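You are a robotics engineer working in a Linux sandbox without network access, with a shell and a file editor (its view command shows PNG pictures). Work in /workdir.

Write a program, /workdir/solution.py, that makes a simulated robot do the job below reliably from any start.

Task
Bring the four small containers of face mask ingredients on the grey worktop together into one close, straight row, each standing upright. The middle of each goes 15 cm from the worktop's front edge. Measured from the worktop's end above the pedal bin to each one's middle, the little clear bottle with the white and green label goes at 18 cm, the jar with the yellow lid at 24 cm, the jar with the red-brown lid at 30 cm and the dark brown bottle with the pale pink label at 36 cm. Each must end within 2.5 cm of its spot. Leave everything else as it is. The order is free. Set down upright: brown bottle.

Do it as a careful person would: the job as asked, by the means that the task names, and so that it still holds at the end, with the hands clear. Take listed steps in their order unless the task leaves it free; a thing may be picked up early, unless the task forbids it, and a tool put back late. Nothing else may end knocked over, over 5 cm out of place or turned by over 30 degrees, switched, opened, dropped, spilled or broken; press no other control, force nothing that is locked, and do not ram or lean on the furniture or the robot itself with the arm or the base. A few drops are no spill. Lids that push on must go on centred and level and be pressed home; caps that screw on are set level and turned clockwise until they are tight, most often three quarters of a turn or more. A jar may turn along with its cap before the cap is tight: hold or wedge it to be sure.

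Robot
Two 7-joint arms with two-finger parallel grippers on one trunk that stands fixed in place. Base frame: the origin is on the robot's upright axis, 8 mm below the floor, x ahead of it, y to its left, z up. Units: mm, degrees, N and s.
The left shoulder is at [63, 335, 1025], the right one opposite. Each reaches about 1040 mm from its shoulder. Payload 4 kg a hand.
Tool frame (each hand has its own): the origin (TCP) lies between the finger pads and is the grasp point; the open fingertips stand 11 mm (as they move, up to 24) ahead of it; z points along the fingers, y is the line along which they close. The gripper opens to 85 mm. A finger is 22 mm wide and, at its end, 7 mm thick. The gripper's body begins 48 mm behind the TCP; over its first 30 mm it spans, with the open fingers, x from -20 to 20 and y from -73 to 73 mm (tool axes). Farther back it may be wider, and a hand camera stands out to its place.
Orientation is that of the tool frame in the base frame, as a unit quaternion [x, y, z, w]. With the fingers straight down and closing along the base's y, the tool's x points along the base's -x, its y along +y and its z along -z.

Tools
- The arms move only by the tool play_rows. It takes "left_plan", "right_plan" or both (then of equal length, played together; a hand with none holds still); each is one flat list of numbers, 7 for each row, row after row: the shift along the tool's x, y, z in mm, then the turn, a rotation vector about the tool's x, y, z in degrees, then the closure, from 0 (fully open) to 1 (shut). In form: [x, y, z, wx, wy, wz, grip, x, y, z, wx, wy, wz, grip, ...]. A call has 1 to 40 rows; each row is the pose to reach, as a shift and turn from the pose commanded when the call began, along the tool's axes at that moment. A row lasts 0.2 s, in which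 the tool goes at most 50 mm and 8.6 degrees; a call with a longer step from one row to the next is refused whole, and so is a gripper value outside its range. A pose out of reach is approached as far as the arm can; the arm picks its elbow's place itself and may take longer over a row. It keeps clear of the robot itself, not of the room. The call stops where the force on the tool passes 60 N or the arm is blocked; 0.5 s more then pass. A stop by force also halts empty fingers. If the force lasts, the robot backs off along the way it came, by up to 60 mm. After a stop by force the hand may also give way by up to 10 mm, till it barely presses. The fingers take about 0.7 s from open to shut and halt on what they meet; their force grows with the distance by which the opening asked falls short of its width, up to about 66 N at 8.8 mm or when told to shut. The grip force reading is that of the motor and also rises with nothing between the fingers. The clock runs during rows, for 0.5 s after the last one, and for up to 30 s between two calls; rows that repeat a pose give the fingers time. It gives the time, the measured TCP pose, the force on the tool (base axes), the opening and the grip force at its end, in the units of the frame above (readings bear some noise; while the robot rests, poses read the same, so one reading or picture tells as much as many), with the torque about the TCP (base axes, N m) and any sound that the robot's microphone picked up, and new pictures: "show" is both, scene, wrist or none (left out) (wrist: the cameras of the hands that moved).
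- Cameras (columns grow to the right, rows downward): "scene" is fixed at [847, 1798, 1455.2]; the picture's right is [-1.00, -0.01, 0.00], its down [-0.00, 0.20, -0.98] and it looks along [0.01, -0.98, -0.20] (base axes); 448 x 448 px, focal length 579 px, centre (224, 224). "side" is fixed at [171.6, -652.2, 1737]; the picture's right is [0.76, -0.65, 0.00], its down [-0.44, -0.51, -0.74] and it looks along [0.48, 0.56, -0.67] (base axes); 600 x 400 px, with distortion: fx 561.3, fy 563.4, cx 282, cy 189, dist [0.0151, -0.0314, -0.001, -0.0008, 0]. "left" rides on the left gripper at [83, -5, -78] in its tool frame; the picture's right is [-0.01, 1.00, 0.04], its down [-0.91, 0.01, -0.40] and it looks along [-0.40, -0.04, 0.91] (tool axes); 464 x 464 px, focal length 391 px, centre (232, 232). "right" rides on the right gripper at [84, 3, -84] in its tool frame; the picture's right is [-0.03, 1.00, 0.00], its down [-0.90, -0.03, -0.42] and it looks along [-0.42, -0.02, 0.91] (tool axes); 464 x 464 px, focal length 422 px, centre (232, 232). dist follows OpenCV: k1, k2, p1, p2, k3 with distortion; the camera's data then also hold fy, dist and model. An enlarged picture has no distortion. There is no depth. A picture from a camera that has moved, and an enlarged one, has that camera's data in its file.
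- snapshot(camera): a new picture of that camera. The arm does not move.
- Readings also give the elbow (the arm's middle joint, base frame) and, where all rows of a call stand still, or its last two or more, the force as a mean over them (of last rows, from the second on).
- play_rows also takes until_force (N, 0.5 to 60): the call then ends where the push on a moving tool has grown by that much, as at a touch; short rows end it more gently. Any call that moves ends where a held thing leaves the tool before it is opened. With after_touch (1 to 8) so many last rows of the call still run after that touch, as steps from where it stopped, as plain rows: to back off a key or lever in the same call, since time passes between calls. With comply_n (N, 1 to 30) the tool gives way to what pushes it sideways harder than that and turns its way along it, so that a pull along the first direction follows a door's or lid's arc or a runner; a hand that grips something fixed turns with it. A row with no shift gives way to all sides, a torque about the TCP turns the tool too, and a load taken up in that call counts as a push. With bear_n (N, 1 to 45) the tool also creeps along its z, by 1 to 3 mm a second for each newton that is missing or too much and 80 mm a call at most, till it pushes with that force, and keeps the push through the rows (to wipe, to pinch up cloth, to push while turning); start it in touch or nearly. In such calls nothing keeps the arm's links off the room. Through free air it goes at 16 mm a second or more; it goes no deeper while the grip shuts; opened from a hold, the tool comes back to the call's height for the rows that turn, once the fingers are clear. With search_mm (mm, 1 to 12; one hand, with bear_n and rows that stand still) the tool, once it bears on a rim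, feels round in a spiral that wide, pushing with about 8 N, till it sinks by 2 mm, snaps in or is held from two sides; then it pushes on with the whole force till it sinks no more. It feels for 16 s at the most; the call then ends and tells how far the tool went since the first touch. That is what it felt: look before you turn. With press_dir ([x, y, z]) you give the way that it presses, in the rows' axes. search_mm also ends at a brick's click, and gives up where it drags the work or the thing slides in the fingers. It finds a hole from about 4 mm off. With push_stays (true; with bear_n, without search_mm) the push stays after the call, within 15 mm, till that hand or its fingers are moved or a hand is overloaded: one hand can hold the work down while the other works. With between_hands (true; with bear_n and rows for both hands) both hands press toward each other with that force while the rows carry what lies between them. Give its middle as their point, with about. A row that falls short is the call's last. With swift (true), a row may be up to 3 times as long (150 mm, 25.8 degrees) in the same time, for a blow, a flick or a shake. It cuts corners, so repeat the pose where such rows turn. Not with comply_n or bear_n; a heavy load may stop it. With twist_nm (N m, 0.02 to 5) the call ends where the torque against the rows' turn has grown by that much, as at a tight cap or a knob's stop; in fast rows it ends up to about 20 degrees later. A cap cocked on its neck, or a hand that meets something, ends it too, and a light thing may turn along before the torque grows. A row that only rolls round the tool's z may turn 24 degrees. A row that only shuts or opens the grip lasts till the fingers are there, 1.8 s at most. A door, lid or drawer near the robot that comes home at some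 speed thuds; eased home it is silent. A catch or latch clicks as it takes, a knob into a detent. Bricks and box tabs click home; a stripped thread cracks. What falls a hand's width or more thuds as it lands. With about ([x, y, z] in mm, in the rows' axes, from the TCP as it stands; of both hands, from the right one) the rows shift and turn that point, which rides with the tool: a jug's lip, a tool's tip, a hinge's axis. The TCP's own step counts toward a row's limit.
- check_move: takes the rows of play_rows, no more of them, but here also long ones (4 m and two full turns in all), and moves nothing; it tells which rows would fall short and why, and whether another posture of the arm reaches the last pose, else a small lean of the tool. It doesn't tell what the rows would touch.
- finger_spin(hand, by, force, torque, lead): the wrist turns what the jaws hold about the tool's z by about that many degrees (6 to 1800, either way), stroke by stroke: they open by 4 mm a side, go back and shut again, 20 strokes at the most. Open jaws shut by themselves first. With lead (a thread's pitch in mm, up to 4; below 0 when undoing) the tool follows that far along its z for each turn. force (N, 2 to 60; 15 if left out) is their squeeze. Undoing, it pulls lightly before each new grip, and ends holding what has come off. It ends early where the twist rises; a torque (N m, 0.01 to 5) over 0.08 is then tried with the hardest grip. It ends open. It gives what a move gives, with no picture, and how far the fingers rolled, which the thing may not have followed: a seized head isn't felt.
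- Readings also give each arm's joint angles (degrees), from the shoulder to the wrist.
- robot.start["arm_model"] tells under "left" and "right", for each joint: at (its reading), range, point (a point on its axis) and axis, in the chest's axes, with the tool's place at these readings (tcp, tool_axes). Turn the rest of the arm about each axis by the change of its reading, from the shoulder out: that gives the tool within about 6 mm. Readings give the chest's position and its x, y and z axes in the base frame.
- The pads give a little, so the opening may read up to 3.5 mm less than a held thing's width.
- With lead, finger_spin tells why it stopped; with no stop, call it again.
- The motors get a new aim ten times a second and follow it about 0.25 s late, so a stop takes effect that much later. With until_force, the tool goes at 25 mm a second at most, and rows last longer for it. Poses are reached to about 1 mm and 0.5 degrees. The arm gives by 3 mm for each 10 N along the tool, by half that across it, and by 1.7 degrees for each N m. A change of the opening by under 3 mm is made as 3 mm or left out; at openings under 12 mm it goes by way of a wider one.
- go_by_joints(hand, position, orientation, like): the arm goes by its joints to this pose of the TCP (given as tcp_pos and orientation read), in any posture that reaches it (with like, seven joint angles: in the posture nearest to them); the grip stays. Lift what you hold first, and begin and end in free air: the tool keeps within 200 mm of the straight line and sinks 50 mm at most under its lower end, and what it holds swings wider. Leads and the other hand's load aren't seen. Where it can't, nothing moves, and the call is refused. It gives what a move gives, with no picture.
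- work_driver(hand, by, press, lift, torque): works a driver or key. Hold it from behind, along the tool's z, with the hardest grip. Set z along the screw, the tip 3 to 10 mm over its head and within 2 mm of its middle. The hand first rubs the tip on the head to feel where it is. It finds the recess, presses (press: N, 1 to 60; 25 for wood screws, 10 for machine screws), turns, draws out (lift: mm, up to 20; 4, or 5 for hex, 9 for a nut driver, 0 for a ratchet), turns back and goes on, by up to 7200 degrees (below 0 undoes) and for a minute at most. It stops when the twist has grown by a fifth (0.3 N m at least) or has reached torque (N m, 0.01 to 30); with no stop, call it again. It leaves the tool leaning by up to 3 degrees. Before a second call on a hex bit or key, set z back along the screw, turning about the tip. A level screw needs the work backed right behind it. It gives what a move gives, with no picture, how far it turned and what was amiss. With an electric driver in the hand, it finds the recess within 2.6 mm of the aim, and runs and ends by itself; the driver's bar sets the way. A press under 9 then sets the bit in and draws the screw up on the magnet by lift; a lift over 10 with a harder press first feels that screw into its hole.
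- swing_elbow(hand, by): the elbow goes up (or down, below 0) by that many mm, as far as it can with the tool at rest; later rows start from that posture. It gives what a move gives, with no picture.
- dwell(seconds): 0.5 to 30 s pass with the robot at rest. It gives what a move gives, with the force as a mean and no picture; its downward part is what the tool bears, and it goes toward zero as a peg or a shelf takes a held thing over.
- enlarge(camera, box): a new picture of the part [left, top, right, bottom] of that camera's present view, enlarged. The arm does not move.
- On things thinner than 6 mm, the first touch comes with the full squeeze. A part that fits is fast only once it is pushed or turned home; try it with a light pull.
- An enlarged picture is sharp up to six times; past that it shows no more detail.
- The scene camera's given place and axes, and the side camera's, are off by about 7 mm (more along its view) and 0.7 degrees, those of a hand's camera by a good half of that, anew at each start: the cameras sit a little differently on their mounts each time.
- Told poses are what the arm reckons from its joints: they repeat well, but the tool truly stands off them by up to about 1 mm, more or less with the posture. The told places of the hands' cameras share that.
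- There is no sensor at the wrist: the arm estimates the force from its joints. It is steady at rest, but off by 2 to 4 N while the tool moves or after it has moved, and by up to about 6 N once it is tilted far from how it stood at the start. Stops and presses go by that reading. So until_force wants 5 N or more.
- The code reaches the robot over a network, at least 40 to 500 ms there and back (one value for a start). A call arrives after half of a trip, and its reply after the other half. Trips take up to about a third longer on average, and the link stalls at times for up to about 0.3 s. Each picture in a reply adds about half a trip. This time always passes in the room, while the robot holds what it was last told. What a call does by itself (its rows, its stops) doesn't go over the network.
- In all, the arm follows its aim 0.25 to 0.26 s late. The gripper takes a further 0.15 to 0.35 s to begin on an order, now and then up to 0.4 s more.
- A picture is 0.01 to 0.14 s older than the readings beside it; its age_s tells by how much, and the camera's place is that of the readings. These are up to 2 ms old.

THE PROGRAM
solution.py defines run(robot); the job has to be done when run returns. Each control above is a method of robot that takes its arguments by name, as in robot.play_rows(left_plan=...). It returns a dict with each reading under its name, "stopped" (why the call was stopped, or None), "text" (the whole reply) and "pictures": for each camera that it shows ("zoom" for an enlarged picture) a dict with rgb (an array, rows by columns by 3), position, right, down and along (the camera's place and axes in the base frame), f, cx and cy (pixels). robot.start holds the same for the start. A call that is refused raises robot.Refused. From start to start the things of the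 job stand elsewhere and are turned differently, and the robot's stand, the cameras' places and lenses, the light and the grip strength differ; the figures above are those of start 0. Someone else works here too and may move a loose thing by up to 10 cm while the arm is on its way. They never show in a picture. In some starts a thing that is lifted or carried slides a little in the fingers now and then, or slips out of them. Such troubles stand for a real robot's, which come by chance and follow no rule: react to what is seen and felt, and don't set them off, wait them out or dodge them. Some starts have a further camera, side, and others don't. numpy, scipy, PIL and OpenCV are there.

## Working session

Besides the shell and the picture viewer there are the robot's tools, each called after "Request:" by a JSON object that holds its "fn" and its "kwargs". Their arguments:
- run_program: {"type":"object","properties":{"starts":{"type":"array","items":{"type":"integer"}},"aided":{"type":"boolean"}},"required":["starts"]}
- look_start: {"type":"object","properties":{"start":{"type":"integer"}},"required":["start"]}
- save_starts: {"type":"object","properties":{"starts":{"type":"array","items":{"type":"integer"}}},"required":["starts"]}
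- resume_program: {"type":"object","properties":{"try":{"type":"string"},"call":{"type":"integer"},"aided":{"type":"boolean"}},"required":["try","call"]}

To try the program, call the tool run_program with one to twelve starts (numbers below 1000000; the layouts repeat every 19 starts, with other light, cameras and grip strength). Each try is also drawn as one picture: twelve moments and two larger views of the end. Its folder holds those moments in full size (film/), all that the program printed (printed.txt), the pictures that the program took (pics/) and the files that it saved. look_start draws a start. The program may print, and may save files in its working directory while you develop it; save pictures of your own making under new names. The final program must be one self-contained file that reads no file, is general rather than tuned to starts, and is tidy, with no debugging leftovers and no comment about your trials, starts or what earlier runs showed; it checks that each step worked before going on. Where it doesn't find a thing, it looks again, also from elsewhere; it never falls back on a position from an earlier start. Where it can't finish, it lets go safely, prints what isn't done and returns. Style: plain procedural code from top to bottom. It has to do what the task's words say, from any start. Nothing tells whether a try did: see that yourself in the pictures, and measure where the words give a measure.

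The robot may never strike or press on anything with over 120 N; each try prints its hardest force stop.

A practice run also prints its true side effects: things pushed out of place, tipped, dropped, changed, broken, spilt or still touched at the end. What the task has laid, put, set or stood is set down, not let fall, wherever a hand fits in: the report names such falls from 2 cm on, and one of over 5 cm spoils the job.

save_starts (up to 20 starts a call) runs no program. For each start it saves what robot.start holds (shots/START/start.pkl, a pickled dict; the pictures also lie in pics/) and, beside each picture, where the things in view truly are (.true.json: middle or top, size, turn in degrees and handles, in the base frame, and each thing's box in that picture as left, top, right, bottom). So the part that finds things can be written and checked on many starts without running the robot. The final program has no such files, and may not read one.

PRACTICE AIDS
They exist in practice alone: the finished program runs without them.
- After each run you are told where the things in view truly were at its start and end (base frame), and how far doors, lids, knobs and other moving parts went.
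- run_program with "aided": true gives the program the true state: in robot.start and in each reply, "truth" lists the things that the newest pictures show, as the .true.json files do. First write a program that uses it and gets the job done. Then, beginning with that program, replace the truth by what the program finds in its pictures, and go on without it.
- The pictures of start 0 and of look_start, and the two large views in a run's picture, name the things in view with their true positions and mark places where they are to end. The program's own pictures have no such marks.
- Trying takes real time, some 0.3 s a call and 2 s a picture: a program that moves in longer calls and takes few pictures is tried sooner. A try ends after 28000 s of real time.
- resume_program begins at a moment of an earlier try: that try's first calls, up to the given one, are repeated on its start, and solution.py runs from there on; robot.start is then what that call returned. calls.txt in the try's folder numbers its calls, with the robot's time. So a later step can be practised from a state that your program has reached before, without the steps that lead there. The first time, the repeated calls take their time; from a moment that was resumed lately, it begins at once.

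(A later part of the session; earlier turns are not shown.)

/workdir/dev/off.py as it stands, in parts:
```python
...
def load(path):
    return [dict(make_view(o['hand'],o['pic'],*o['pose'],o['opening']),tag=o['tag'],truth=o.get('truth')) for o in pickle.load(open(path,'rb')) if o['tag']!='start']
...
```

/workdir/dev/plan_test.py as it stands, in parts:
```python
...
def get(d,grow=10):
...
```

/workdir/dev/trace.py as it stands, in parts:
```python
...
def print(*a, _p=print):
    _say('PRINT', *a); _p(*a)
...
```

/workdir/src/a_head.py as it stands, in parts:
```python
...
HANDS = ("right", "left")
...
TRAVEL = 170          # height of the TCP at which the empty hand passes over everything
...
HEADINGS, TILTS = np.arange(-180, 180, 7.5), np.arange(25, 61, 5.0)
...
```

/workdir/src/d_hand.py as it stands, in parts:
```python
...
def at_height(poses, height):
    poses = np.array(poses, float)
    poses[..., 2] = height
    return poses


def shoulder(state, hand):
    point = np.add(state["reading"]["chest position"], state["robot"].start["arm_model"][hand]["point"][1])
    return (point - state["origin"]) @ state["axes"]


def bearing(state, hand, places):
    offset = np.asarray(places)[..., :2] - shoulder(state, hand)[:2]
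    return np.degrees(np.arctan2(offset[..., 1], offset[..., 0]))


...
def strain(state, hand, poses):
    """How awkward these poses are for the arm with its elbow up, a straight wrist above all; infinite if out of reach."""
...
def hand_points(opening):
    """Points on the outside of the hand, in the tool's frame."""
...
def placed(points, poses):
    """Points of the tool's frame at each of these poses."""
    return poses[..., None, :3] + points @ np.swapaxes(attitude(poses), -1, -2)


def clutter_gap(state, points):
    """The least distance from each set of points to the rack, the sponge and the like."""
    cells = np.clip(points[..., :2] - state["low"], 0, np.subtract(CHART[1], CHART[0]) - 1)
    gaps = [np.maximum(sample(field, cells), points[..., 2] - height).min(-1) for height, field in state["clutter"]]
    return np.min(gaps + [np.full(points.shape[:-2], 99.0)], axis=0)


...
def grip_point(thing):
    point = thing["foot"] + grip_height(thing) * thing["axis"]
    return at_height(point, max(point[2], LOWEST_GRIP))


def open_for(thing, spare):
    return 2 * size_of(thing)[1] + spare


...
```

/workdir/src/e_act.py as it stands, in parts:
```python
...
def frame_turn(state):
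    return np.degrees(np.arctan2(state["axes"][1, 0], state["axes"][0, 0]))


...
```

View /workdir/dev/o.png

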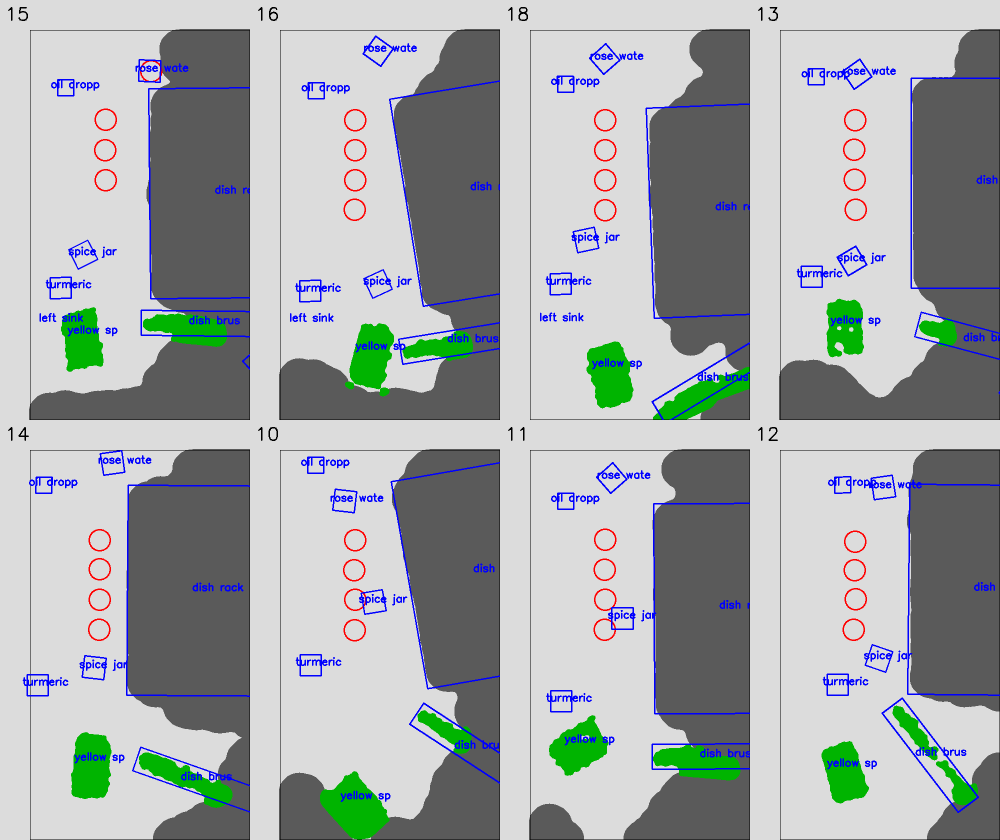

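```bash
cd /workdir && ls runs | tail -30; cat dev/plan_test.py dev/clut.py dev/trace.py dev/topple.py dev/build.sh dev/off.py
```

```text
003_start9
005_start18
006_start0
006_start4
007_start1
007_start2
007_start3
007_start5
007_start6
007_start7
007_start8
007_start9
008_start1
008_start10
008_start11
008_start12
008_start6
008_start8
009_start12
010_start13
010_start14
010_start17
010_start2
010_start5
011_start17
012_start15
012_start16
012_start17
012_start18
012_start2
exec(open('/workdir/dev/off.py').read())
import types
TN=dict(zip(KINDS,('spice jar','turmeric jar','rose water bottle','oil dropper bottle')))
start=pickle.load(open('/workdir/shots/0/start.pkl','rb'))
def get(d,grow=10):
    st=pickle.load(open(d+'/state.pkl','rb')); seen={}
    for v in pickle.load(open(d+'/views.pkl','rb')):
        for t in v['truth'] or []:
            if 'centre' in t: seen.setdefault(t['name'],t)
    st['things']={n:dict(name=n,scale=1.0,axis=UP,foot=((np.array(seen[TN[n]]['centre'])-st['origin'])@st['axes'])*(1,1,0)) for n in KINDS}
    st['clutter']=[(HIGH_CLUTTER,f-grow) if h>100 else (h,f) for h,f in st['clutter']]
    st.update(robot=types.SimpleNamespace(start=start),reading=start,mishaps=[]); choose_row(st)
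    return st
def mingap(st,m):
    pick=m['pick']; load=(rings_of(m['thing'],25.0,12)[0].reshape(-1,3)-pick[:3])@attitude(pick)
    pts=np.concatenate([hand_points(open_for(m['thing'],0)),load])
    return np.array([least_gap(st,placed(hand_points(open_for(m['thing'],22)),m['pick']),m['others']),least_gap(st,placed(pts,spaced(m['route'],5,3)),m['others']).min(),least_gap(st,placed(hand_points(open_for(m['thing'],14)),m['drop']),m['others'])])
def simulate(st,verbose=True):
    out=[]
    for i in range(9):
        t=time.time(); m=next_move(st)
        if not m: break
        if not m['route']: out.append('NO ROUTE'); st['mishaps'].append(m); continue
        g=mingap(st,m); lift=m['route'][0][2]-m['pick'][2]
        out.append('   %s %s tilt %d lift %d gaps %s %s %.1fs'%(TN[m['thing']['name']][:4],m['hand'][0],m['pick'][4],lift,g.round(),' '.join(str(r[[0,1,3]].round().astype(int).tolist()) for r in m['route'][:-2]),time.time()-t)+(' !!' if lift>31 or g.min()<4 else ''))
        st['things'][m['thing']['name']]=m['goal']
    if any(not in_row(st,t) for t in st['things'].values()): out.append('UNFINISHED !!')
    return out
if __name__=='__main__':
    for d in sys.argv[1:]: print(d); print('\n'.join(simulate(get(d))))
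import sys,pickle,numpy as np,cv2,glob
ims=[]
for d in sys.argv[1:]:
    st=pickle.load(open(d+'/state.pkl','rb'))
    im=np.full((840,500,3),220,np.uint8)
    for h,f in st['clutter']: im[f<=0]=(90,90,90) if h>100 else (0,180,0)
    cv2.rectangle(im,(60,60),(499,839),(0,0,0),1)
    for t in st['things'].values(): cv2.circle(im,tuple((t['foot'][:2]+60).astype(int).tolist()),21,(0,0,255),2)
    V=pickle.load(open(d+'/views.pkl','rb'))
    seen={}
    for v in V:
        for t in v['truth'] or []:
            if 'centre' in t and t['name']!='lid': seen.setdefault(t['name'],t)
    for n,t in seen.items():
        c=(np.array(t['centre'])-st['origin'])@st['axes']; yaw=t.get('yaw',0)-np.degrees(np.arctan2(st['axes'][1,0],st['axes'][0,0]))
        if 'size' in t: cv2.polylines(im,[cv2.boxPoints(((c[0]+60,c[1]+60),tuple(t['size'][:2]),yaw)).astype(np.int32)],True,(255,0,0),2)
        cv2.putText(im,n[:9],(int(c[0]+30),int(c[1]+60)),0,0.7,(255,0,0),2)
    cv2.putText(im,d.split('start')[-1],(10,40),0,1.2,(0,0,0),2)
    ims.append(cv2.resize(im,None,fx=.5,fy=.5,interpolation=cv2.INTER_AREA))
while len(ims)%4: ims.append(ims[0]*0)
cv2.imwrite('dev/o.png',np.vstack([np.hstack(ims[i:i+4]) for i in range(0,len(ims),4)]))


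# ---- development tracing (not part of the final program)
import pickle as _pk, time as _time
_log = []; _views = []; _S = {}
def _say(*a):
    _log.append(' '.join(np.array2string(np.asarray(x, float), precision=2 if np.abs(x).max() < 3 else 1, suppress_small=True) if isinstance(x, (np.ndarray, tuple, list, float, np.floating)) else str(x) for x in a))
def _truth(state, r):
    out = []
    for t in r.get('truth') or []:
        if 'tilt' in t and t['name'] != 'lid':
            out.append('%s%s/%d' % (t['name'][:3], ((np.array(t['centre'])-state['origin'])@state['axes']).round().astype(int).tolist(), t['tilt']))
    return ' '.join(out)
def _wrap(name, after):
    f = globals()[name]
    def g(*a, **k):
        t = _time.process_time(); r = f(*a, **k); after(r, _time.process_time()-t, *a, **k); return r
    globals()[name] = g
def _play(r, t, state, hand, rows, **k):
    R = state['reading']; _S['state'] = state
    _say('  t', R['time_s'], hand[0], len(rows), k or '', pose_of(state, hand), 'open', R[hand+'_opening'], R[hand+'_grasp_force'], 'F', R[hand+'_ft_force'], 'J', np.round(R[hand+'_joint angles']), r or '', *[l for l in R['text'].split('\n') if 'sound' in l or 'short' in l or 'heard' in l])
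_wrap('play', _play)
def photograph(state, hand):
    r = state['robot'].snapshot(camera=hand)
    _views.append(dict(tag='v', hand=hand, pose=tool_of(state, hand), pic=r['pictures'][hand], truth=r.get('truth'), opening=state['reading'][hand+'_opening']))
    _say('  photo', len(_views)-1, _truth(state, r))
    return make_view(hand, r['pictures'][hand], *tool_of(state, hand), state['reading'][hand+'_opening'])
_wrap('calibrate', lambda r, t, state, views: _say('calib', r, state['origin'], state['mount']['right'], state['mount']['left'], t))
_wrap('find_corner', lambda r, t, state, views: _say('corner', r, state['origin'], frame_turn(state)))
_wrap('sharpen_corner', lambda r, t, state, views: _say('sharp', state['origin'], frame_turn(state)))
_wrap('find_things', lambda r, t, state, views: [_say('found', n, x['foot'], x['axis'], 'scale', x['scale'], x['score'], x['parts'], t) for n, x in r.items()])
_wrap('rate', lambda r, t, state, views, thing: _S.update(rate=(r, thing['parts'], thing['foot'])))
_wrap('confirm', lambda r, t, state, views, thing: _say('confirm', bool(r), thing['name'], _S['rate'][2]-thing['foot'], _S['rate'][0], _S['rate'][1]))
_plans = []
_wrap('next_move', lambda r, t, state: _plans.append(_pk.dumps({k: v for k, v in state.items() if k in ('origin', 'axes', 'things', 'clutter', 'scale', 'low', 'mishaps', 'row')})) or _say('MOVE', *((r['thing']['name'], r['hand'], r['pick'], r['drop']) if r else ('none',)), t))
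_wrap('carry_path', lambda r, t, state, move, lift: _say('path', move['thing']['name'], move['hand'], *(r[:-2] if r else ['BLOCKED']), t))
def print(*a, _p=print):
    _say('PRINT', *a); _p(*a)
_run = run
def run(robot):
    try:
        _run(robot)
    finally:
        open('trace.txt', 'w').write('\n'.join(_log)+'\n')
        _pk.dump(_plans, open('plans.pkl', 'wb'))
        _pk.dump(_views, open('views.pkl', 'wb'))
        _pk.dump({k: v for k, v in _S['state'].items() if k in ('origin', 'axes', 'mount', 'things', 'clutter', 'scale', 'low')}, open('state.pkl', 'wb'))

# practice only: lay one container on its side first, to exercise the recovery
_choose_row = choose_row
def choose_row(state):
    _choose_row(state)
    rng = np.random.default_rng(int(abs(state['robot'].start['left_tcp_pos'][0]) * 10))
    for _ in range(60):
        name = list(KINDS)[rng.choice((0, 1, 2, 2, 3, 3))]
        thing = state['things'][name]; others = [t for t in state['things'].values() if t is not thing]
        costs, headings = grip_costs(state, thing, True, [[o] for o in others])
        h = rng.integers(2); hand = HANDS[h]; place = rng.uniform((80, 100), (170, 400)); side = rng.choice((-90, -75, 75, 90))
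        move = dict(hand=hand, thing=thing, goal=None, others=others, pick=np.r_[grip_point(thing), headings[0, 0, 0, h, 4], 45],
                    drop=np.r_[place, 30, bearing(state, hand, place) + side, -45])
        if costs[0, 0, 0, h, 4] > 1 or not in_reach(state, hand, at_height(move['drop'], TRAVEL)) or least_gap(state, placed(hand_points(60), move['drop']), others) < 15: continue
        move['route'] = carry_path(state, move, 50)
        if move['route']:
            print('laying', name, hand, place.round(), side)
            try: transfer(state, move)
            except Surprise: take_stock(state)
            break
#!/bin/bash
# usage: build.sh [extra dev files appended after the program]
cd /workdir; cat src/*.py "$@" > solution.py; python3 -m py_compile solution.py && wc -l solution.py
import sys,glob,pickle,time; sys.path.insert(0,'/workdir/dev')
from mont import montage
exec(''.join(open(f).read() for f in sorted(glob.glob('/workdir/src/*.py'))))
np.set_printoptions(suppress=True,precision=1,linewidth=200)
def load(path):
    return [dict(make_view(o['hand'],o['pic'],*o['pose'],o['opening']),tag=o['tag'],truth=o.get('truth')) for o in pickle.load(open(path,'rb')) if o['tag']!='start']
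def true_frame(truth):
    w=[t for t in truth if t['name']=='right sink unit worktop'][0]; a=np.radians(w['yaw']); u=-np.array([np.cos(a),np.sin(a),0]); v=np.array([u[1],-u[0],0])
    return np.array(w['top'])-u*411-v*309, np.column_stack([v,u,[0,0,1]])
def prep(s,verbose=False):
    V=load(f'/workdir/runs/003_start{s}/views.pkl'); o,A=true_frame(V[0]['truth'])
    st=dict(origin=np.zeros(3),axes=np.eye(3),mount={h:np.zeros(6) for h in HANDS})
    def err(): return (st['origin']+st['axes']@[150,270,0]-o)@A-[150,270,0], round(np.degrees(np.arcsin((A.T@st['axes'])[1,0])),2)
    C=V[:3]+V[5:6]; F=[v for v in V if v['tag']!='hover']; t=time.time()
    calibrate(st,C); chart_worktop(st,C,(250,-600),(1100,450)); ok=find_corner(st,C); e1=err()
    calibrate(st,F); chart_worktop(st,F,(-60,-60),(420,720)); ok2=find_corner(st,F); e2=err(); sharpen_corner(st,F); e2=e2+err()
    chart_worktop(st,F,(-60,-60),(420,720))
    if verbose: print(s,ok,*e1,ok2,*e2,time.time()-t)
    return st,V
```

```bash
cd /workdir && cat src/b_views.py
```

```text
# ---------------------------------------------------------------- cameras

def project(view, points):
    seen = (points - view["eye"]) @ view["axes"]
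    return view["centre"] + view["f"] * seen[..., :2] / np.maximum(seen[..., 2:], 1.0)


def on_level(view, pixels, height):
    """Where the rays through these pixels meet a level plane."""
    rays = np.c_[(pixels - view["centre"]) / view["f"], np.ones(len(pixels))] @ view["axes"].T
    return view["eye"][:2] + rays[:, :2] * ((height - view["eye"][2]) / rays[:, 2])[:, None]


def sample(image, pixels):
    """The image's values at an array of (column, row) places; zero outside it."""
    flat = pixels.reshape(-1, 2).astype(np.float32)
    count = len(flat)
    padded = np.concatenate([flat, np.zeros((-count % 256, 2), np.float32)]).reshape(-1, 256, 2)
    values = cv2.remap(image, padded, None, cv2.INTER_LINEAR)
    return values.reshape(-1, *image.shape[2:])[:count].reshape(*pixels.shape[:-1], *image.shape[2:])


def blur(image, sigma):
    return cv2.GaussianBlur(image.astype(np.float32), (0, 0), sigma)


def disc(radius):
    return cv2.getStructuringElement(cv2.MORPH_ELLIPSE, (2 * radius + 1, 2 * radius + 1))


def make_view(hand, picture, tcp, tool, opening):
    """A hand camera's picture with the told places of the camera and the tool."""
    axes = Rotation.from_matrix(np.column_stack([picture["right"], picture["down"], picture["along"]])).as_matrix()
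    return {"hand": hand, "rgb": picture["rgb"], "grey": cv2.cvtColor(picture["rgb"], cv2.COLOR_RGB2GRAY),
            "f": picture["f"], "centre": np.array([picture["cx"], picture["cy"]]) - 0.5,
            "told": (np.array(picture["position"], float), axes), "tcp": tcp, "tool": tool, "opening": opening}


def seat_view(view, mount, origin, axes):
    """Put the camera where it truly sits on the hand, in the frame with this origin and these axes."""
    eye, told_axes = view["told"]
    turn = Rotation.from_rotvec(view["tool"] @ mount[3:], degrees=True).as_matrix()
    view["eye"] = (eye + view["tool"] @ mount[:3] - origin) @ axes
    view["axes"] = axes.T @ turn @ told_axes


def frame_view(state, view):
    """Bring a view into the worktop's frame and mark the part that the fingers don't hide."""
    seat_view(view, state["mount"][view["hand"]], state["origin"], state["axes"])
    view["shown"] = np.zeros(view["grey"].shape, np.float32)
    view["shown"][2:-2, 2:-2] = 1
    for side in (-1, 1):
        corners = np.array([(sign * x, side * (view["opening"] / 2 + y), z) for sign in (-1, 1)
                            for x, ys, z in ((14, (-3, 15), finger_tip(view["opening"]) + 3), (22, (-3, 30), -30))
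                            for y in ys])
        outline = project(view, (view["tcp"] + corners @ view["tool"].T - state["origin"]) @ state["axes"])
        cv2.fillConvexPoly(view["shown"], cv2.convexHull(outline.astype(np.int32)), 0)


def matched_pixels(first, second):
    (keys_a, marks_a), (keys_b, marks_b) = first["features"], second["features"]
    found = cv2.BFMatcher().knnMatch(marks_a, marks_b, k=2) if min(len(keys_a), len(keys_b)) > 1 else []
    pairs = [(keys_a[a.queryIdx].pt, keys_b[a.trainIdx].pt) for a, b in found if a.distance < 0.8 * b.distance]
    return np.array(pairs).reshape(-1, 2, 2).transpose(1, 0, 2) - 0.25


def calibrate(state, views):
    """Fit the worktop's height and the cameras' seats so that its speckle falls together in all views."""
    for view in views:
        frame_view(state, view)
        finder = cv2.SIFT_create(2000, contrastThreshold=0.01)
        view["features"] = finder.detectAndCompute(view["grey"], view["shown"].astype(np.uint8))
        seat_view(view, state["mount"][view["hand"]], np.zeros(3), np.eye(3))
    pairs = [(a, b, *matched_pixels(a, b)) for a, b in itertools.combinations(views, 2)]
    heights = []
    for a, b, in_a, in_b in pairs:
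        gap = on_level(a, in_a, 0.0) - on_level(b, in_b, 0.0)
        rate = on_level(a, in_a, 1.0) - on_level(b, in_b, 1.0) - gap
        heights.extend(-(gap * rate).sum(1) / ((rate * rate).sum(1) + 1e-9))
    counts, levels = np.histogram(heights, np.arange(600, 1100, 6))
    if counts.max() < 20:
        return False
    height = levels[counts.argmax()] + 3.0
    links = []
    for a, b, in_a, in_b in pairs:
        gap = on_level(a, in_a, height) - on_level(b, in_b, height)
        near = np.linalg.norm(gap, axis=1) < 22
        if near.sum() >= 12:
            kept = np.flatnonzero(np.linalg.norm(gap - np.median(gap[near], axis=0), axis=1) < 4)
            kept = kept[::max(1, len(kept) // 40)]
            links.append((a, b, in_a[kept], in_b[kept]))

    def misfit(guess):
        mounts = dict(zip(HANDS, guess[1:].reshape(2, 6)))
        for view in views:
            seat_view(view, mounts[view["hand"]], np.zeros(3), np.eye(3))
        gaps = [(on_level(a, in_a, guess[0]) - on_level(b, in_b, guess[0])).ravel() for a, b, in_a, in_b in links]
        return np.concatenate(gaps + [guess[1:] * np.tile([0.7, 0.7, 0.7, 6, 6, 6], 2)])

    best = least_squares(misfit, np.r_[height, np.zeros(12)], loss="soft_l1").x
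    state["origin"][2] = best[0]
    state["mount"] = dict(zip(HANDS, best[1:].reshape(2, 6)))
    return bool(links)


# ---------------------------------------------------------------- the worktop

def lay_flat(view, cells):
    """Lay the view on the worktop's plane: the cells that it covers, its specks, and where it has bold outlines."""
    pixels = project(view, cells).astype(np.float32)
    view["covers"] = cv2.remap(view["shown"], pixels, None, cv2.INTER_LINEAR) > 0.99
    grey = blur(np.log(view["grey"] + 8.0), max(0.3, 0.4 * view["f"] / view["eye"][2]))
    flat = blur(cv2.remap(grey, pixels, None, cv2.INTER_CUBIC, borderMode=cv2.BORDER_REPLICATE), 1.0)
    xx, yy, xy = (cv2.Sobel(flat, -1, *order) for order in ((2, 0), (0, 2), (1, 1)))
    specks = np.sign(xx + yy) * np.maximum(np.abs(xx + yy) - np.hypot(xx - yy, 2 * xy), 0)
    view["specks"] = specks / np.sqrt(blur(specks * specks, 2.0) + 1e-3) * view["covers"]
    smooth = blur(flat, 1.2)
    view["bold"] = np.hypot(cv2.Sobel(smooth, -1, 1, 0), cv2.Sobel(smooth, -1, 0, 1))


def likeness(specks, pattern):
    strength = np.maximum(blur(specks * specks, 3.0), 0.7) * (blur(pattern * pattern, 4.0) + 1e-4)
    return blur(specks * pattern, 3.0) / np.sqrt(strength)


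def settle_view(view, pattern):
    """Shift the camera by the small error of the arm's reckoning, so that its specks lie on the pattern."""
    match = cv2.matchTemplate(pattern, view["specks"][4:-4, 4:-4], cv2.TM_CCORR)
    row, column = np.array(np.unravel_index(match[1:-1, 1:-1].argmax(), (7, 7))) + 1
    if match[row, column] > 3 * np.median(np.abs(match)) > 0:
        for axis, place, (low, top, high) in ((0, column, match[row, column - 1:column + 2]),
                                              (1, row, match[row - 1:row + 2, column])):
            view["eye"][axis] += place - 4 + np.clip(0.5 * (high - low) / max(2 * top - high - low, 1e-6), -1, 1)


def mark_bare(view, pattern):
    """Mark the cells at which the view shows the worktop's own speckle."""
    alike = (likeness(view["specks"], pattern) > 0.4) & view["covers"]
    if alike.any():
        bold = blur(view["bold"] > 3.5 * np.median(view["bold"][alike]), 2.0) > 0.4
        alike &= ~bold
    view["bare"] = cv2.morphologyEx(cv2.medianBlur(alike.astype(np.uint8), 5), cv2.MORPH_OPEN, disc(4))


def chart_worktop(state, views, low, high):
    """Merge the views into one pattern of the speckle, in cells of 1 mm, and mark where each sees it bare."""
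    x, y = np.meshgrid(np.arange(low[0], high[0]), np.arange(low[1], high[1]))
    state["low"], state["cells"] = np.array(low, float), np.dstack([x, y, 0 * x]).astype(np.float32)
    for view in views:
        frame_view(state, view)
        lay_flat(view, state["cells"])
    total = sum(view["specks"] for view in views)
    for view in views:
        settle_view(view, total - view["specks"])
        lay_flat(view, state["cells"])
    shares = [view["specks"] for view in views]
    for _ in range(2):
        total = sum(shares)
        shares = [view["specks"] * np.clip(likeness(view["specks"], total - share), 0, 1) ** 2
                  for view, share in zip(views, shares)]
    state["pattern"] = sum(shares)
    for view, share in zip(views, shares):
        mark_bare(view, state["pattern"] - share)


def find_corner(state, views):
    """Move the frame to the corner where the bare top's end and front edge meet. Tells whether both were seen."""
    bare = np.any([view["bare"] for view in views], axis=0).astype(np.uint8)
    labels, count = ndimage.label(cv2.morphologyEx(bare, cv2.MORPH_OPEN, disc(8)))
    if not count:
        return False
    top = labels == 1 + np.bincount(labels.ravel())[1:].argmax()
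    beyond = blur((np.sum([view["covers"] for view in views], axis=0) >= 2) & (bare == 0), 3)
    rim = np.argwhere(top & ~ndimage.binary_erosion(top))[:, ::-1]
    inner = np.argwhere(top)[::25, ::-1]
    best = (0, None, None, None)
    for angle in np.radians(np.arange(-80, 80, 0.25)):
        axes = np.array([[np.cos(angle), -np.sin(angle)], [np.sin(angle), np.cos(angle)]])
        edges = []
        for inward in axes.T:
            depth = rim @ inward - np.quantile(inner @ inward, 0.003)
            free = sample(beyond, rim - 15 * inward) > 0.8
            counts, bins = np.histogram(depth[free], np.arange(-12, 13))
            edges.append(rim[free & (np.abs(depth - bins[np.convolve(counts, np.ones(3), "same").argmax()] - 0.5) < 2)])
        support = len(edges[0]) * len(edges[1])
        if support > best[0]:
            best = (support, angle, *edges)
    support, angle, front, end = best
    if not support or len(front) < 100 or len(end) < 40:
        return False

    axes = Rotation.from_rotvec(angle * UP).as_matrix()[:2, :2]
    shift_frame(state, state["low"] + axes @ (np.mean(front @ axes[:, 0]), np.mean(end @ axes[:, 1])), angle)
    return True


def sharpen_corner(state, views):
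    """Set the frame on the lines of greatest contrast near the two edges, as seen from above the top."""
    shifts, turns = np.arange(-10, 10.1, 0.5), np.radians(np.arange(-2, 2.01, 0.1))
    contrast = np.zeros((2, len(turns), len(shifts)))
    for view in views:
        frame_view(state, view)
        image = blur(np.log(view["rgb"] + 8.0), 0.8)
        for edge, length in ((0, 520), (1, 260)):
            across, along = np.eye(3)[edge], np.eye(3)[1 - edge]
            if view["eye"] @ across < 0:
                continue
            run = np.arange(10.0, length + 10, 2)
            offset = shifts[:, None] + (2 * edge - 1) * turns[:, None, None] * run
            points = run[:, None] * along + offset[..., None] * across
            inner, outer = project(view, points + 1.2 * across), project(view, points - 1.2 * across)
            step = (sample(image, inner) - sample(image, outer)) * (sample(view["shown"], inner) * sample(view["shown"], outer))[..., None]
            pieces = step.reshape(len(turns), len(shifts), -1, 10, 3).mean(3)
            contrast[edge] += np.sqrt(np.linalg.norm(pieces, axis=-1)).sum(-1)
    turn = contrast.max(2).sum(0).argmax()
    shift_frame(state, shifts[contrast[:, turn].argmax(1)] * contrast[:, turn].any(1), turns[turn] * contrast.any())


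def shift_frame(state, shift, turn):
    state["origin"] = state["origin"] + state["axes"] @ np.r_[shift, 0.0]
    state["axes"] = state["axes"] @ Rotation.from_rotvec(turn * UP).as_matrix()
```

```bash
cd /workdir && cat > dev/l15.py <<'EOF'
exec(open('/workdir/dev/plan_test.py').read().split("if __name__")[0])
st=get('runs/012_start15',0); st['rightings']=0
th=st['things']['brown bottle']; print(th['foot'], frame_turn(st), shoulder(st,'right'), shoulder(st,'left'), bearing(st,'right',th['foot']), bearing(st,'left',th['foot']))
V=pickle.load(open('runs/012_start15/views.pkl','rb'))
seen={}
for v in V:
    for t in v['truth'] or []:
        if 'centre' in t: seen.setdefault(t['name'],t)
r=seen['dish rack']; print(r, (np.array(r['centre'])-st['origin'])@st['axes'])
poses = np.array([[(*grip_point(th), heading, tilt) for heading in HEADINGS] for tilt in TILTS])
for spare in (22,12):
  g=clutter_gap(st,placed(hand_points(open_for(th,spare)),poses))
  for h in HANDS:
    s=np.maximum(strain(st,h,poses),strain(st,h,at_height(poses,TRAVEL)))
    ok=np.isfinite(s).any(0)
    print(spare,h,HEADINGS[ok]); print(np.where(np.isfinite(s),g,np.nan)[:,ok].round())
montage
EOF
python3 dev/l15.py; cat dev/mont.py; ls runs/012_start15/pics | head -30
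```

```text
[239.8  82.    0. ] -40.5 [ -70.4 -429.5  114.7] [-498.8   82.9  114.7] 58.76534557304599 -0.06932390455234
{'name': 'dish rack', 'centre': [904.0, -64.0, 973.0], 'size': [420.0, 320.0, 125.0], 'yaw': -131.0, 'tilt': 0, 'foot_top_z': [911.0, 1036.0]} [399.5 326.2  62.9]
22 right [-37.5 -30.  -22.5 -15.   -7.5   0.    7.5  15.   22.5  30.   37.5  45.   52.5  60.   67.5  75.   82.5  90.   97.5 105.  112.5 120.  127.5 135.  142.5 150. ]
[[-10. -10. -10. -10. -10. -10. -10. -10. -10. -10. -10. -10. -10. -10. -10. -10. -10. -10. -10. -10. -10. -10. -10. -10. -10. -10.]
 [-10. -10. -10. -10. -10. -10. -10. -10. -10. -10. -10. -10. -10. -10. -10. -10. -10. -10. -10. -10. -10. -10. -10. -10. -10. -10.]
 [ nan -10. -10. -10. -10. -10. -10. -10. -10. -10. -10. -10. -10. -10. -10. -10. -10. -10. -10. -10. -10. -10. -10. -10. -10. -10.]
 [ nan -10. -10. -10. -10. -10. -10. -10. -10. -10. -10. -10. -10. -10. -10. -10. -10. -10. -10. -10. -10. -10. -10. -10. -10. -10.]
 [ nan -10. -10. -10. -10. -10. -10. -10. -10. -10. -10. -10. -10. -10. -10. -10. -10. -10. -10. -10. -10. -10. -10. -10. -10. -10.]
 [ nan -10. -10. -10. -10. -10. -10. -10. -10. -10. -10. -10. -10. -10. -10. -10. -10. -10. -10. -10. -10. -10. -10. -10. -10. -10.]
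 [ nan -10. -10. -10. -10. -10. -10. -10. -10. -10. -10. -10. -10. -10. -10. -10. -10. -10. -10. -10. -10. -10. -10. -10. -10. -10.]
 [ nan -10. -10. -10. -10. -10. -10. -10. -10. -10. -10. -10. -10. -10. -10. -10. -10. -10. -10. -10. -10. -10. -10. -10. -10. -10.]]
22 left [-67.5 -60.  -52.5 -45.  -37.5 -30.  -22.5 -15.   -7.5   0.    7.5  15.   22.5  30.   37.5  45.   52.5  60.   67.5]
[[ nan  nan  nan  nan  nan -10. -10. -10. -10. -10. -10. -10. -10. -10.  nan  nan  nan  nan  nan]
 [ nan  nan  nan  nan -10. -10. -10. -10. -10. -10. -10. -10. -10. -10. -10.  nan  nan  nan  nan]
 [ nan  nan  nan -10. -10. -10. -10. -10. -10. -10. -10. -10. -10. -10. -10. -10.  nan  nan  nan]
 [ nan  nan -10. -10. -10. -10. -10. -10. -10. -10. -10. -10. -10. -10. -10. -10. -10.  nan  nan]
 [ nan -10. -10. -10. -10. -10. -10. -10. -10. -10. -10. -10. -10. -10. -10. -10. -10. -10.  nan]
 [ nan -10. -10. -10. -10. -10. -10. -10. -10. -10. -10. -10. -10. -10. -10. -10. -10. -10.  nan]
 [ nan -10. -10. -10. -10. -10. -10. -10. -10. -10. -10. -10. -10. -10. -10. -10. -10. -10.  nan]
 [-10. -10. -10. -10. -10. -10. -10. -10. -10. -10. -10. -10. -10. -10. -10. -10. -10. -10. -10.]]
12 right [-37.5 -30.  -22.5 -15.   -7.5   0.    7.5  15.   22.5  30.   37.5  45.   52.5  60.   67.5  75.   82.5  90.   97.5 105.  112.5 120.  127.5 135.  142.5 150. ]
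[[-10. -10. -10. -10. -10. -10. -10. -10. -10. -10. -10. -10. -10. -10. -10. -10. -10. -10. -10. -10. -10. -10. -10. -10. -10. -10.]
 [-10. -10. -10. -10. -10. -10. -10. -10. -10. -10. -10. -10. -10. -10. -10. -10. -10. -10. -10. -10. -10. -10. -10. -10. -10. -10.]
 [ nan -10. -10. -10. -10. -10. -10. -10. -10. -10. -10. -10. -10. -10. -10. -10. -10. -10. -10. -10. -10. -10. -10. -10. -10. -10.]
 [ nan -10. -10. -10. -10. -10. -10. -10. -10. -10. -10. -10. -10. -10. -10. -10. -10. -10. -10. -10. -10. -10. -10. -10. -10. -10.]
 [ nan -10. -10. -10. -10. -10. -10. -10. -10. -10. -10. -10. -10. -10. -10. -10. -10. -10. -10. -10. -10. -10. -10. -10. -10. -10.]
 [ nan -10. -10. -10. -10. -10. -10. -10. -10. -10. -10. -10. -10. -10. -10. -10. -10. -10. -10. -10. -10. -10. -10. -10. -10. -10.]
 [ nan -10. -10. -10. -10. -10. -10. -10. -10. -10. -10. -10. -10. -10. -10. -10. -10. -10. -10. -10. -10. -10. -10. -10. -10. -10.]
 [ nan -10. -10. -10. -10. -10. -10. -10. -10. -10. -10. -10. -10. -10. -10. -10. -10. -10. -10. -10. -10. -10. -10. -10. -10. -10.]]
12 left [-67.5 -60.  -52.5 -45.  -37.5 -30.  -22.5 -15.   -7.5   0.    7.5  15.   22.5  30.   37.5  45.   52.5  60.   67.5]
[[ nan  nan  nan  nan  nan -10. -10. -10. -10. -10. -10. -10. -10. -10.  nan  nan  nan  nan  nan]
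 [ nan  nan  nan  nan -10. -10. -10. -10. -10. -10. -10. -10. -10. -10. -10.  nan  nan  nan  nan]
 [ nan  nan  nan -10. -10. -10. -10. -10. -10. -10. -10. -10. -10. -10. -10. -10.  nan  nan  nan]
 [ nan  nan -10. -10. -10. -10. -10. -10. -10. -10. -10. -10. -10. -10. -10. -10. -10.  nan  nan]
 [ nan -10. -10. -10. -10. -10. -10. -10. -10. -10. -10. -10. -10. -10. -10. -10. -10. -10.  nan]
 [ nan -10. -10. -10. -10. -10. -10. -10. -10. -10. -10. -10. -10. -10. -10. -10. -10. -10.  nan]
 [ nan -10. -10. -10. -10. -10. -10. -10. -10. -10. -10. -10. -10. -10. -10. -10. -10. -10.  nan]
 [-10. -10. -10. -10. -10. -10. -10. -10. -10. -10. -10. -10. -10. -10. -10. -10. -10. -10. -10.]]
import sys, cv2, numpy as np
def montage(ims, cols, labels=None):
    h=max(i.shape[0] for i in ims); w=max(i.shape[1] for i in ims)
    rows=(len(ims)+cols-1)//cols
    M=np.zeros((rows*h,cols*w,3),np.uint8)
    for k,i in enumerate(ims):
        r,c=divmod(k,cols)
        M[r*h:r*h+i.shape[0],c*w:c*w+i.shape[1]]=i
        if labels: cv2.putText(M,str(labels[k]),(c*w+4,r*h+16),0,0.55,(0,255,255),1)
    return M
if __name__=='__main__':
    out=sys.argv[1]; cols=int(sys.argv[2]); fs=sys.argv[3:]
    cv2.imwrite(out,montage([cv2.imread(f) for f in fs],cols,[f[-30:] for f in fs]))
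000_left.json
000_left.png
000_right.json
000_right.png
000_scene.json
000_scene.png
000_side.json
000_side.png
006_right.json
006_right.png
008_right.json
008_right.png
011_right.json
011_right.png
013_right.json
013_right.png
015_right.json
015_right.png
018_right.json
018_right.png
020_right.json
020_right.png
023_right.json
023_right.png
025_right.json
025_right.png
028_right.json
028_right.png
030_right.json
030_right.png
```

```bash
cd /workdir && d=runs/012_start15/pics && python3 dev/mont.py dev/o.png 3 $d/000_side.png $d/018_right.png $d/020_right.png $d/023_right.png $d/025_right.png $d/013_right.png && grep -n "photo\|calib\|corner" runs/012_start15/trace.txt | head -5; sed -n 1,40p runs/012_start15/trace.txt | cut -c1-170 | grep -v photo
```

```text
2:  photo 0 oil[518, -11, 951]/0 spi[761, 220, 961]/0 tur[770, 300, 947]/0 ros[624, -146, 962]/0
4:  photo 1 oil[518, -11, 951]/0 spi[761, 220, 961]/0 tur[770, 300, 947]/0 ros[624, -146, 962]/0
6:  photo 2 oil[518, -11, 951]/0 spi[761, 220, 961]/0 tur[770, 300, 947]/0 ros[624, -146, 962]/0
8:  photo 3 oil[518, -11, 951]/0 spi[761, 220, 961]/0 tur[770, 300, 947]/0 ros[624, -146, 962]/0
10:  photo 4 oil[518, -11, 951]/0 spi[761, 220, 961]/0 tur[770, 300, 947]/0 ros[624, -146, 962]/0 dis[904, -64, 973]/0
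  t 17. r 5  [ 500.3 -309.3 1270.   -10.2   35.1] open 85.1 0. F [-0.4 -3.4 -0.6] J [ -8.  -4. -17.  80.  10.  71. -19.] 
  t 19.1 r 7  [ 589.9 -260.8 1259.5   14.7   31.8] open 85.1 0. F [-1.6 -2.6 -0.9] J [ -8.  10. -16.  65.  -1.  74.   8.] 
  t 21.1 r 7  [ 469.3 -130.1 1270.7   35.    28.2] open 85.1 0. F [ 0.6 -3.4 -0.6] J [ -1.   3. -24.  69.  -5.  81.  12.] 
  t 23.4 r 8  [ 499.7  -49.6 1269.5    5.1   32. ] open 85.1 0. F [-1.  -2.8 -0.7] J [ 24.  13. -28.  60.  29.  84. -42.] 
  t 25.3 r 6  [ 610.4  -40.  1249.9   20.1   39.7] open 85.1 0.1 F [-0.4 -3.8 -2.1] J [ 12.  19. -32.  62.  24.  64. -22.] 
calib True [  0.    0.  910.5] [ 3.6  9.4 -3.4 -0.  -0.2  0.3] [0. 0. 0. 0. 0. 0.] 0.83
corner True [389.9 -55.5 910.5] -40.2
  t 30.4 r 12  [ 97.   48.  242.7 107.1  22.2] open 85.1 0. F [ 0.2 -1.9  0.7] J [-12.  19. -48.  74.   2.  74.  35.] 
  t 33. r 9  [ 52.9 -13.  243.1  73.3  22.2] open 85.1 0.1 F [ 0.6 -1.4  0.3] J [-11.   1. -44.  90.   0.  67.   1.] 
  t 35.5 r 9  [152.8  65.9 242.4  39.8  21.9] open 85.1 0.1 F [-2.  -2.1 -0.1] J [  7.  21. -38.  70.  28.  78. -44.] 
  t 38. r 9  [112.8 178.6 242.9  73.1  21.7] open 85.1 0. F [-0.6 -2.4 -1. ] J [ 13.  34. -45.  51.  29.  81. -14.] 
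  t 40.9 r 10  [145.5 250.7 233.  110.4  34.4] open 85.1 0. F [ 0.8 -2.3  0.7] J [  4.  49. -60.  38.  25.  77.  31.] 
  t 43.1 r 7  [142.4 343.1 224.5  86.   39.9] open 85.1 0. F [ 1.  -3.1  0.3] J [ 17.  49. -46.  37.  33.  62.   2.] 
  t 47.1 r 17  [ 234.1 -213.8  339.4   40.3   28.4] open 85.1 0.1 F [-0.7 -1.6  0.3] J [-46. -11. -25.  84. -15.  79.  20.] 
  t 50.2 l 12  [ 82.3 522.5 237.5  37.   31. ] open 85.1 0.1 F [-0.5  0.7  0.8] J [ -1.  39. -10.  40.   8.  70.  -3.] 
  t 52.5 l 8  [125.2 424.3 236.2  65.8  31. ] open 85.1 0.1 F [-1.6  1.6  1.8] J [ 22.  44.   4.  31.  18.  83. -43.] 
  t 56.4 l 16  [ 93.4 424.7 241.5  -7.2  25.1] open 85.1 0.2 F [-0.8  1.5  0.6] J [ -3.  45. -23.  27.   1.  90.  37.] 
  t 58.5 l 7  [138.6 253.7 242.1  14.8  21.9] open 85.1 0.1 F [-0.3  1.  -0.1] J [ 19.  36. -16.  42.  11.  81.  -4.] 
calib True [389.9 -55.5 910.1] [ 3.8  8.5 -2.9 -0.  -0.3  0.2] [ 1.2   1.89 -0.05  0.3  -0.19  0.08] 4.9
corner True [388.  -52.3 910.1] -40.5
sharp [388.3 -52.6 910.1] -40.5
found jar with the yellow lid [107.  449.5   0. ] [0. 0. 1.] scale 1. 1. [1.   0.   0.73 0.91] 2.17
found jar with the red-brown lid [ 62. 516.   0.] [0. 0. 1.] scale 1. 1. [1.   0.   0.66 0.92] 2.17
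found brown bottle [241.5  82.    0. ] [0. 0. 1.] scale 0.98 0.95 [1.   0.   0.58 0.92] 2.17
found clear bottle [ 72. 116.   0.] [0. 0. 1.] scale 1. 0.8 [0.81 0.   0.53 0.95] 2.17
```

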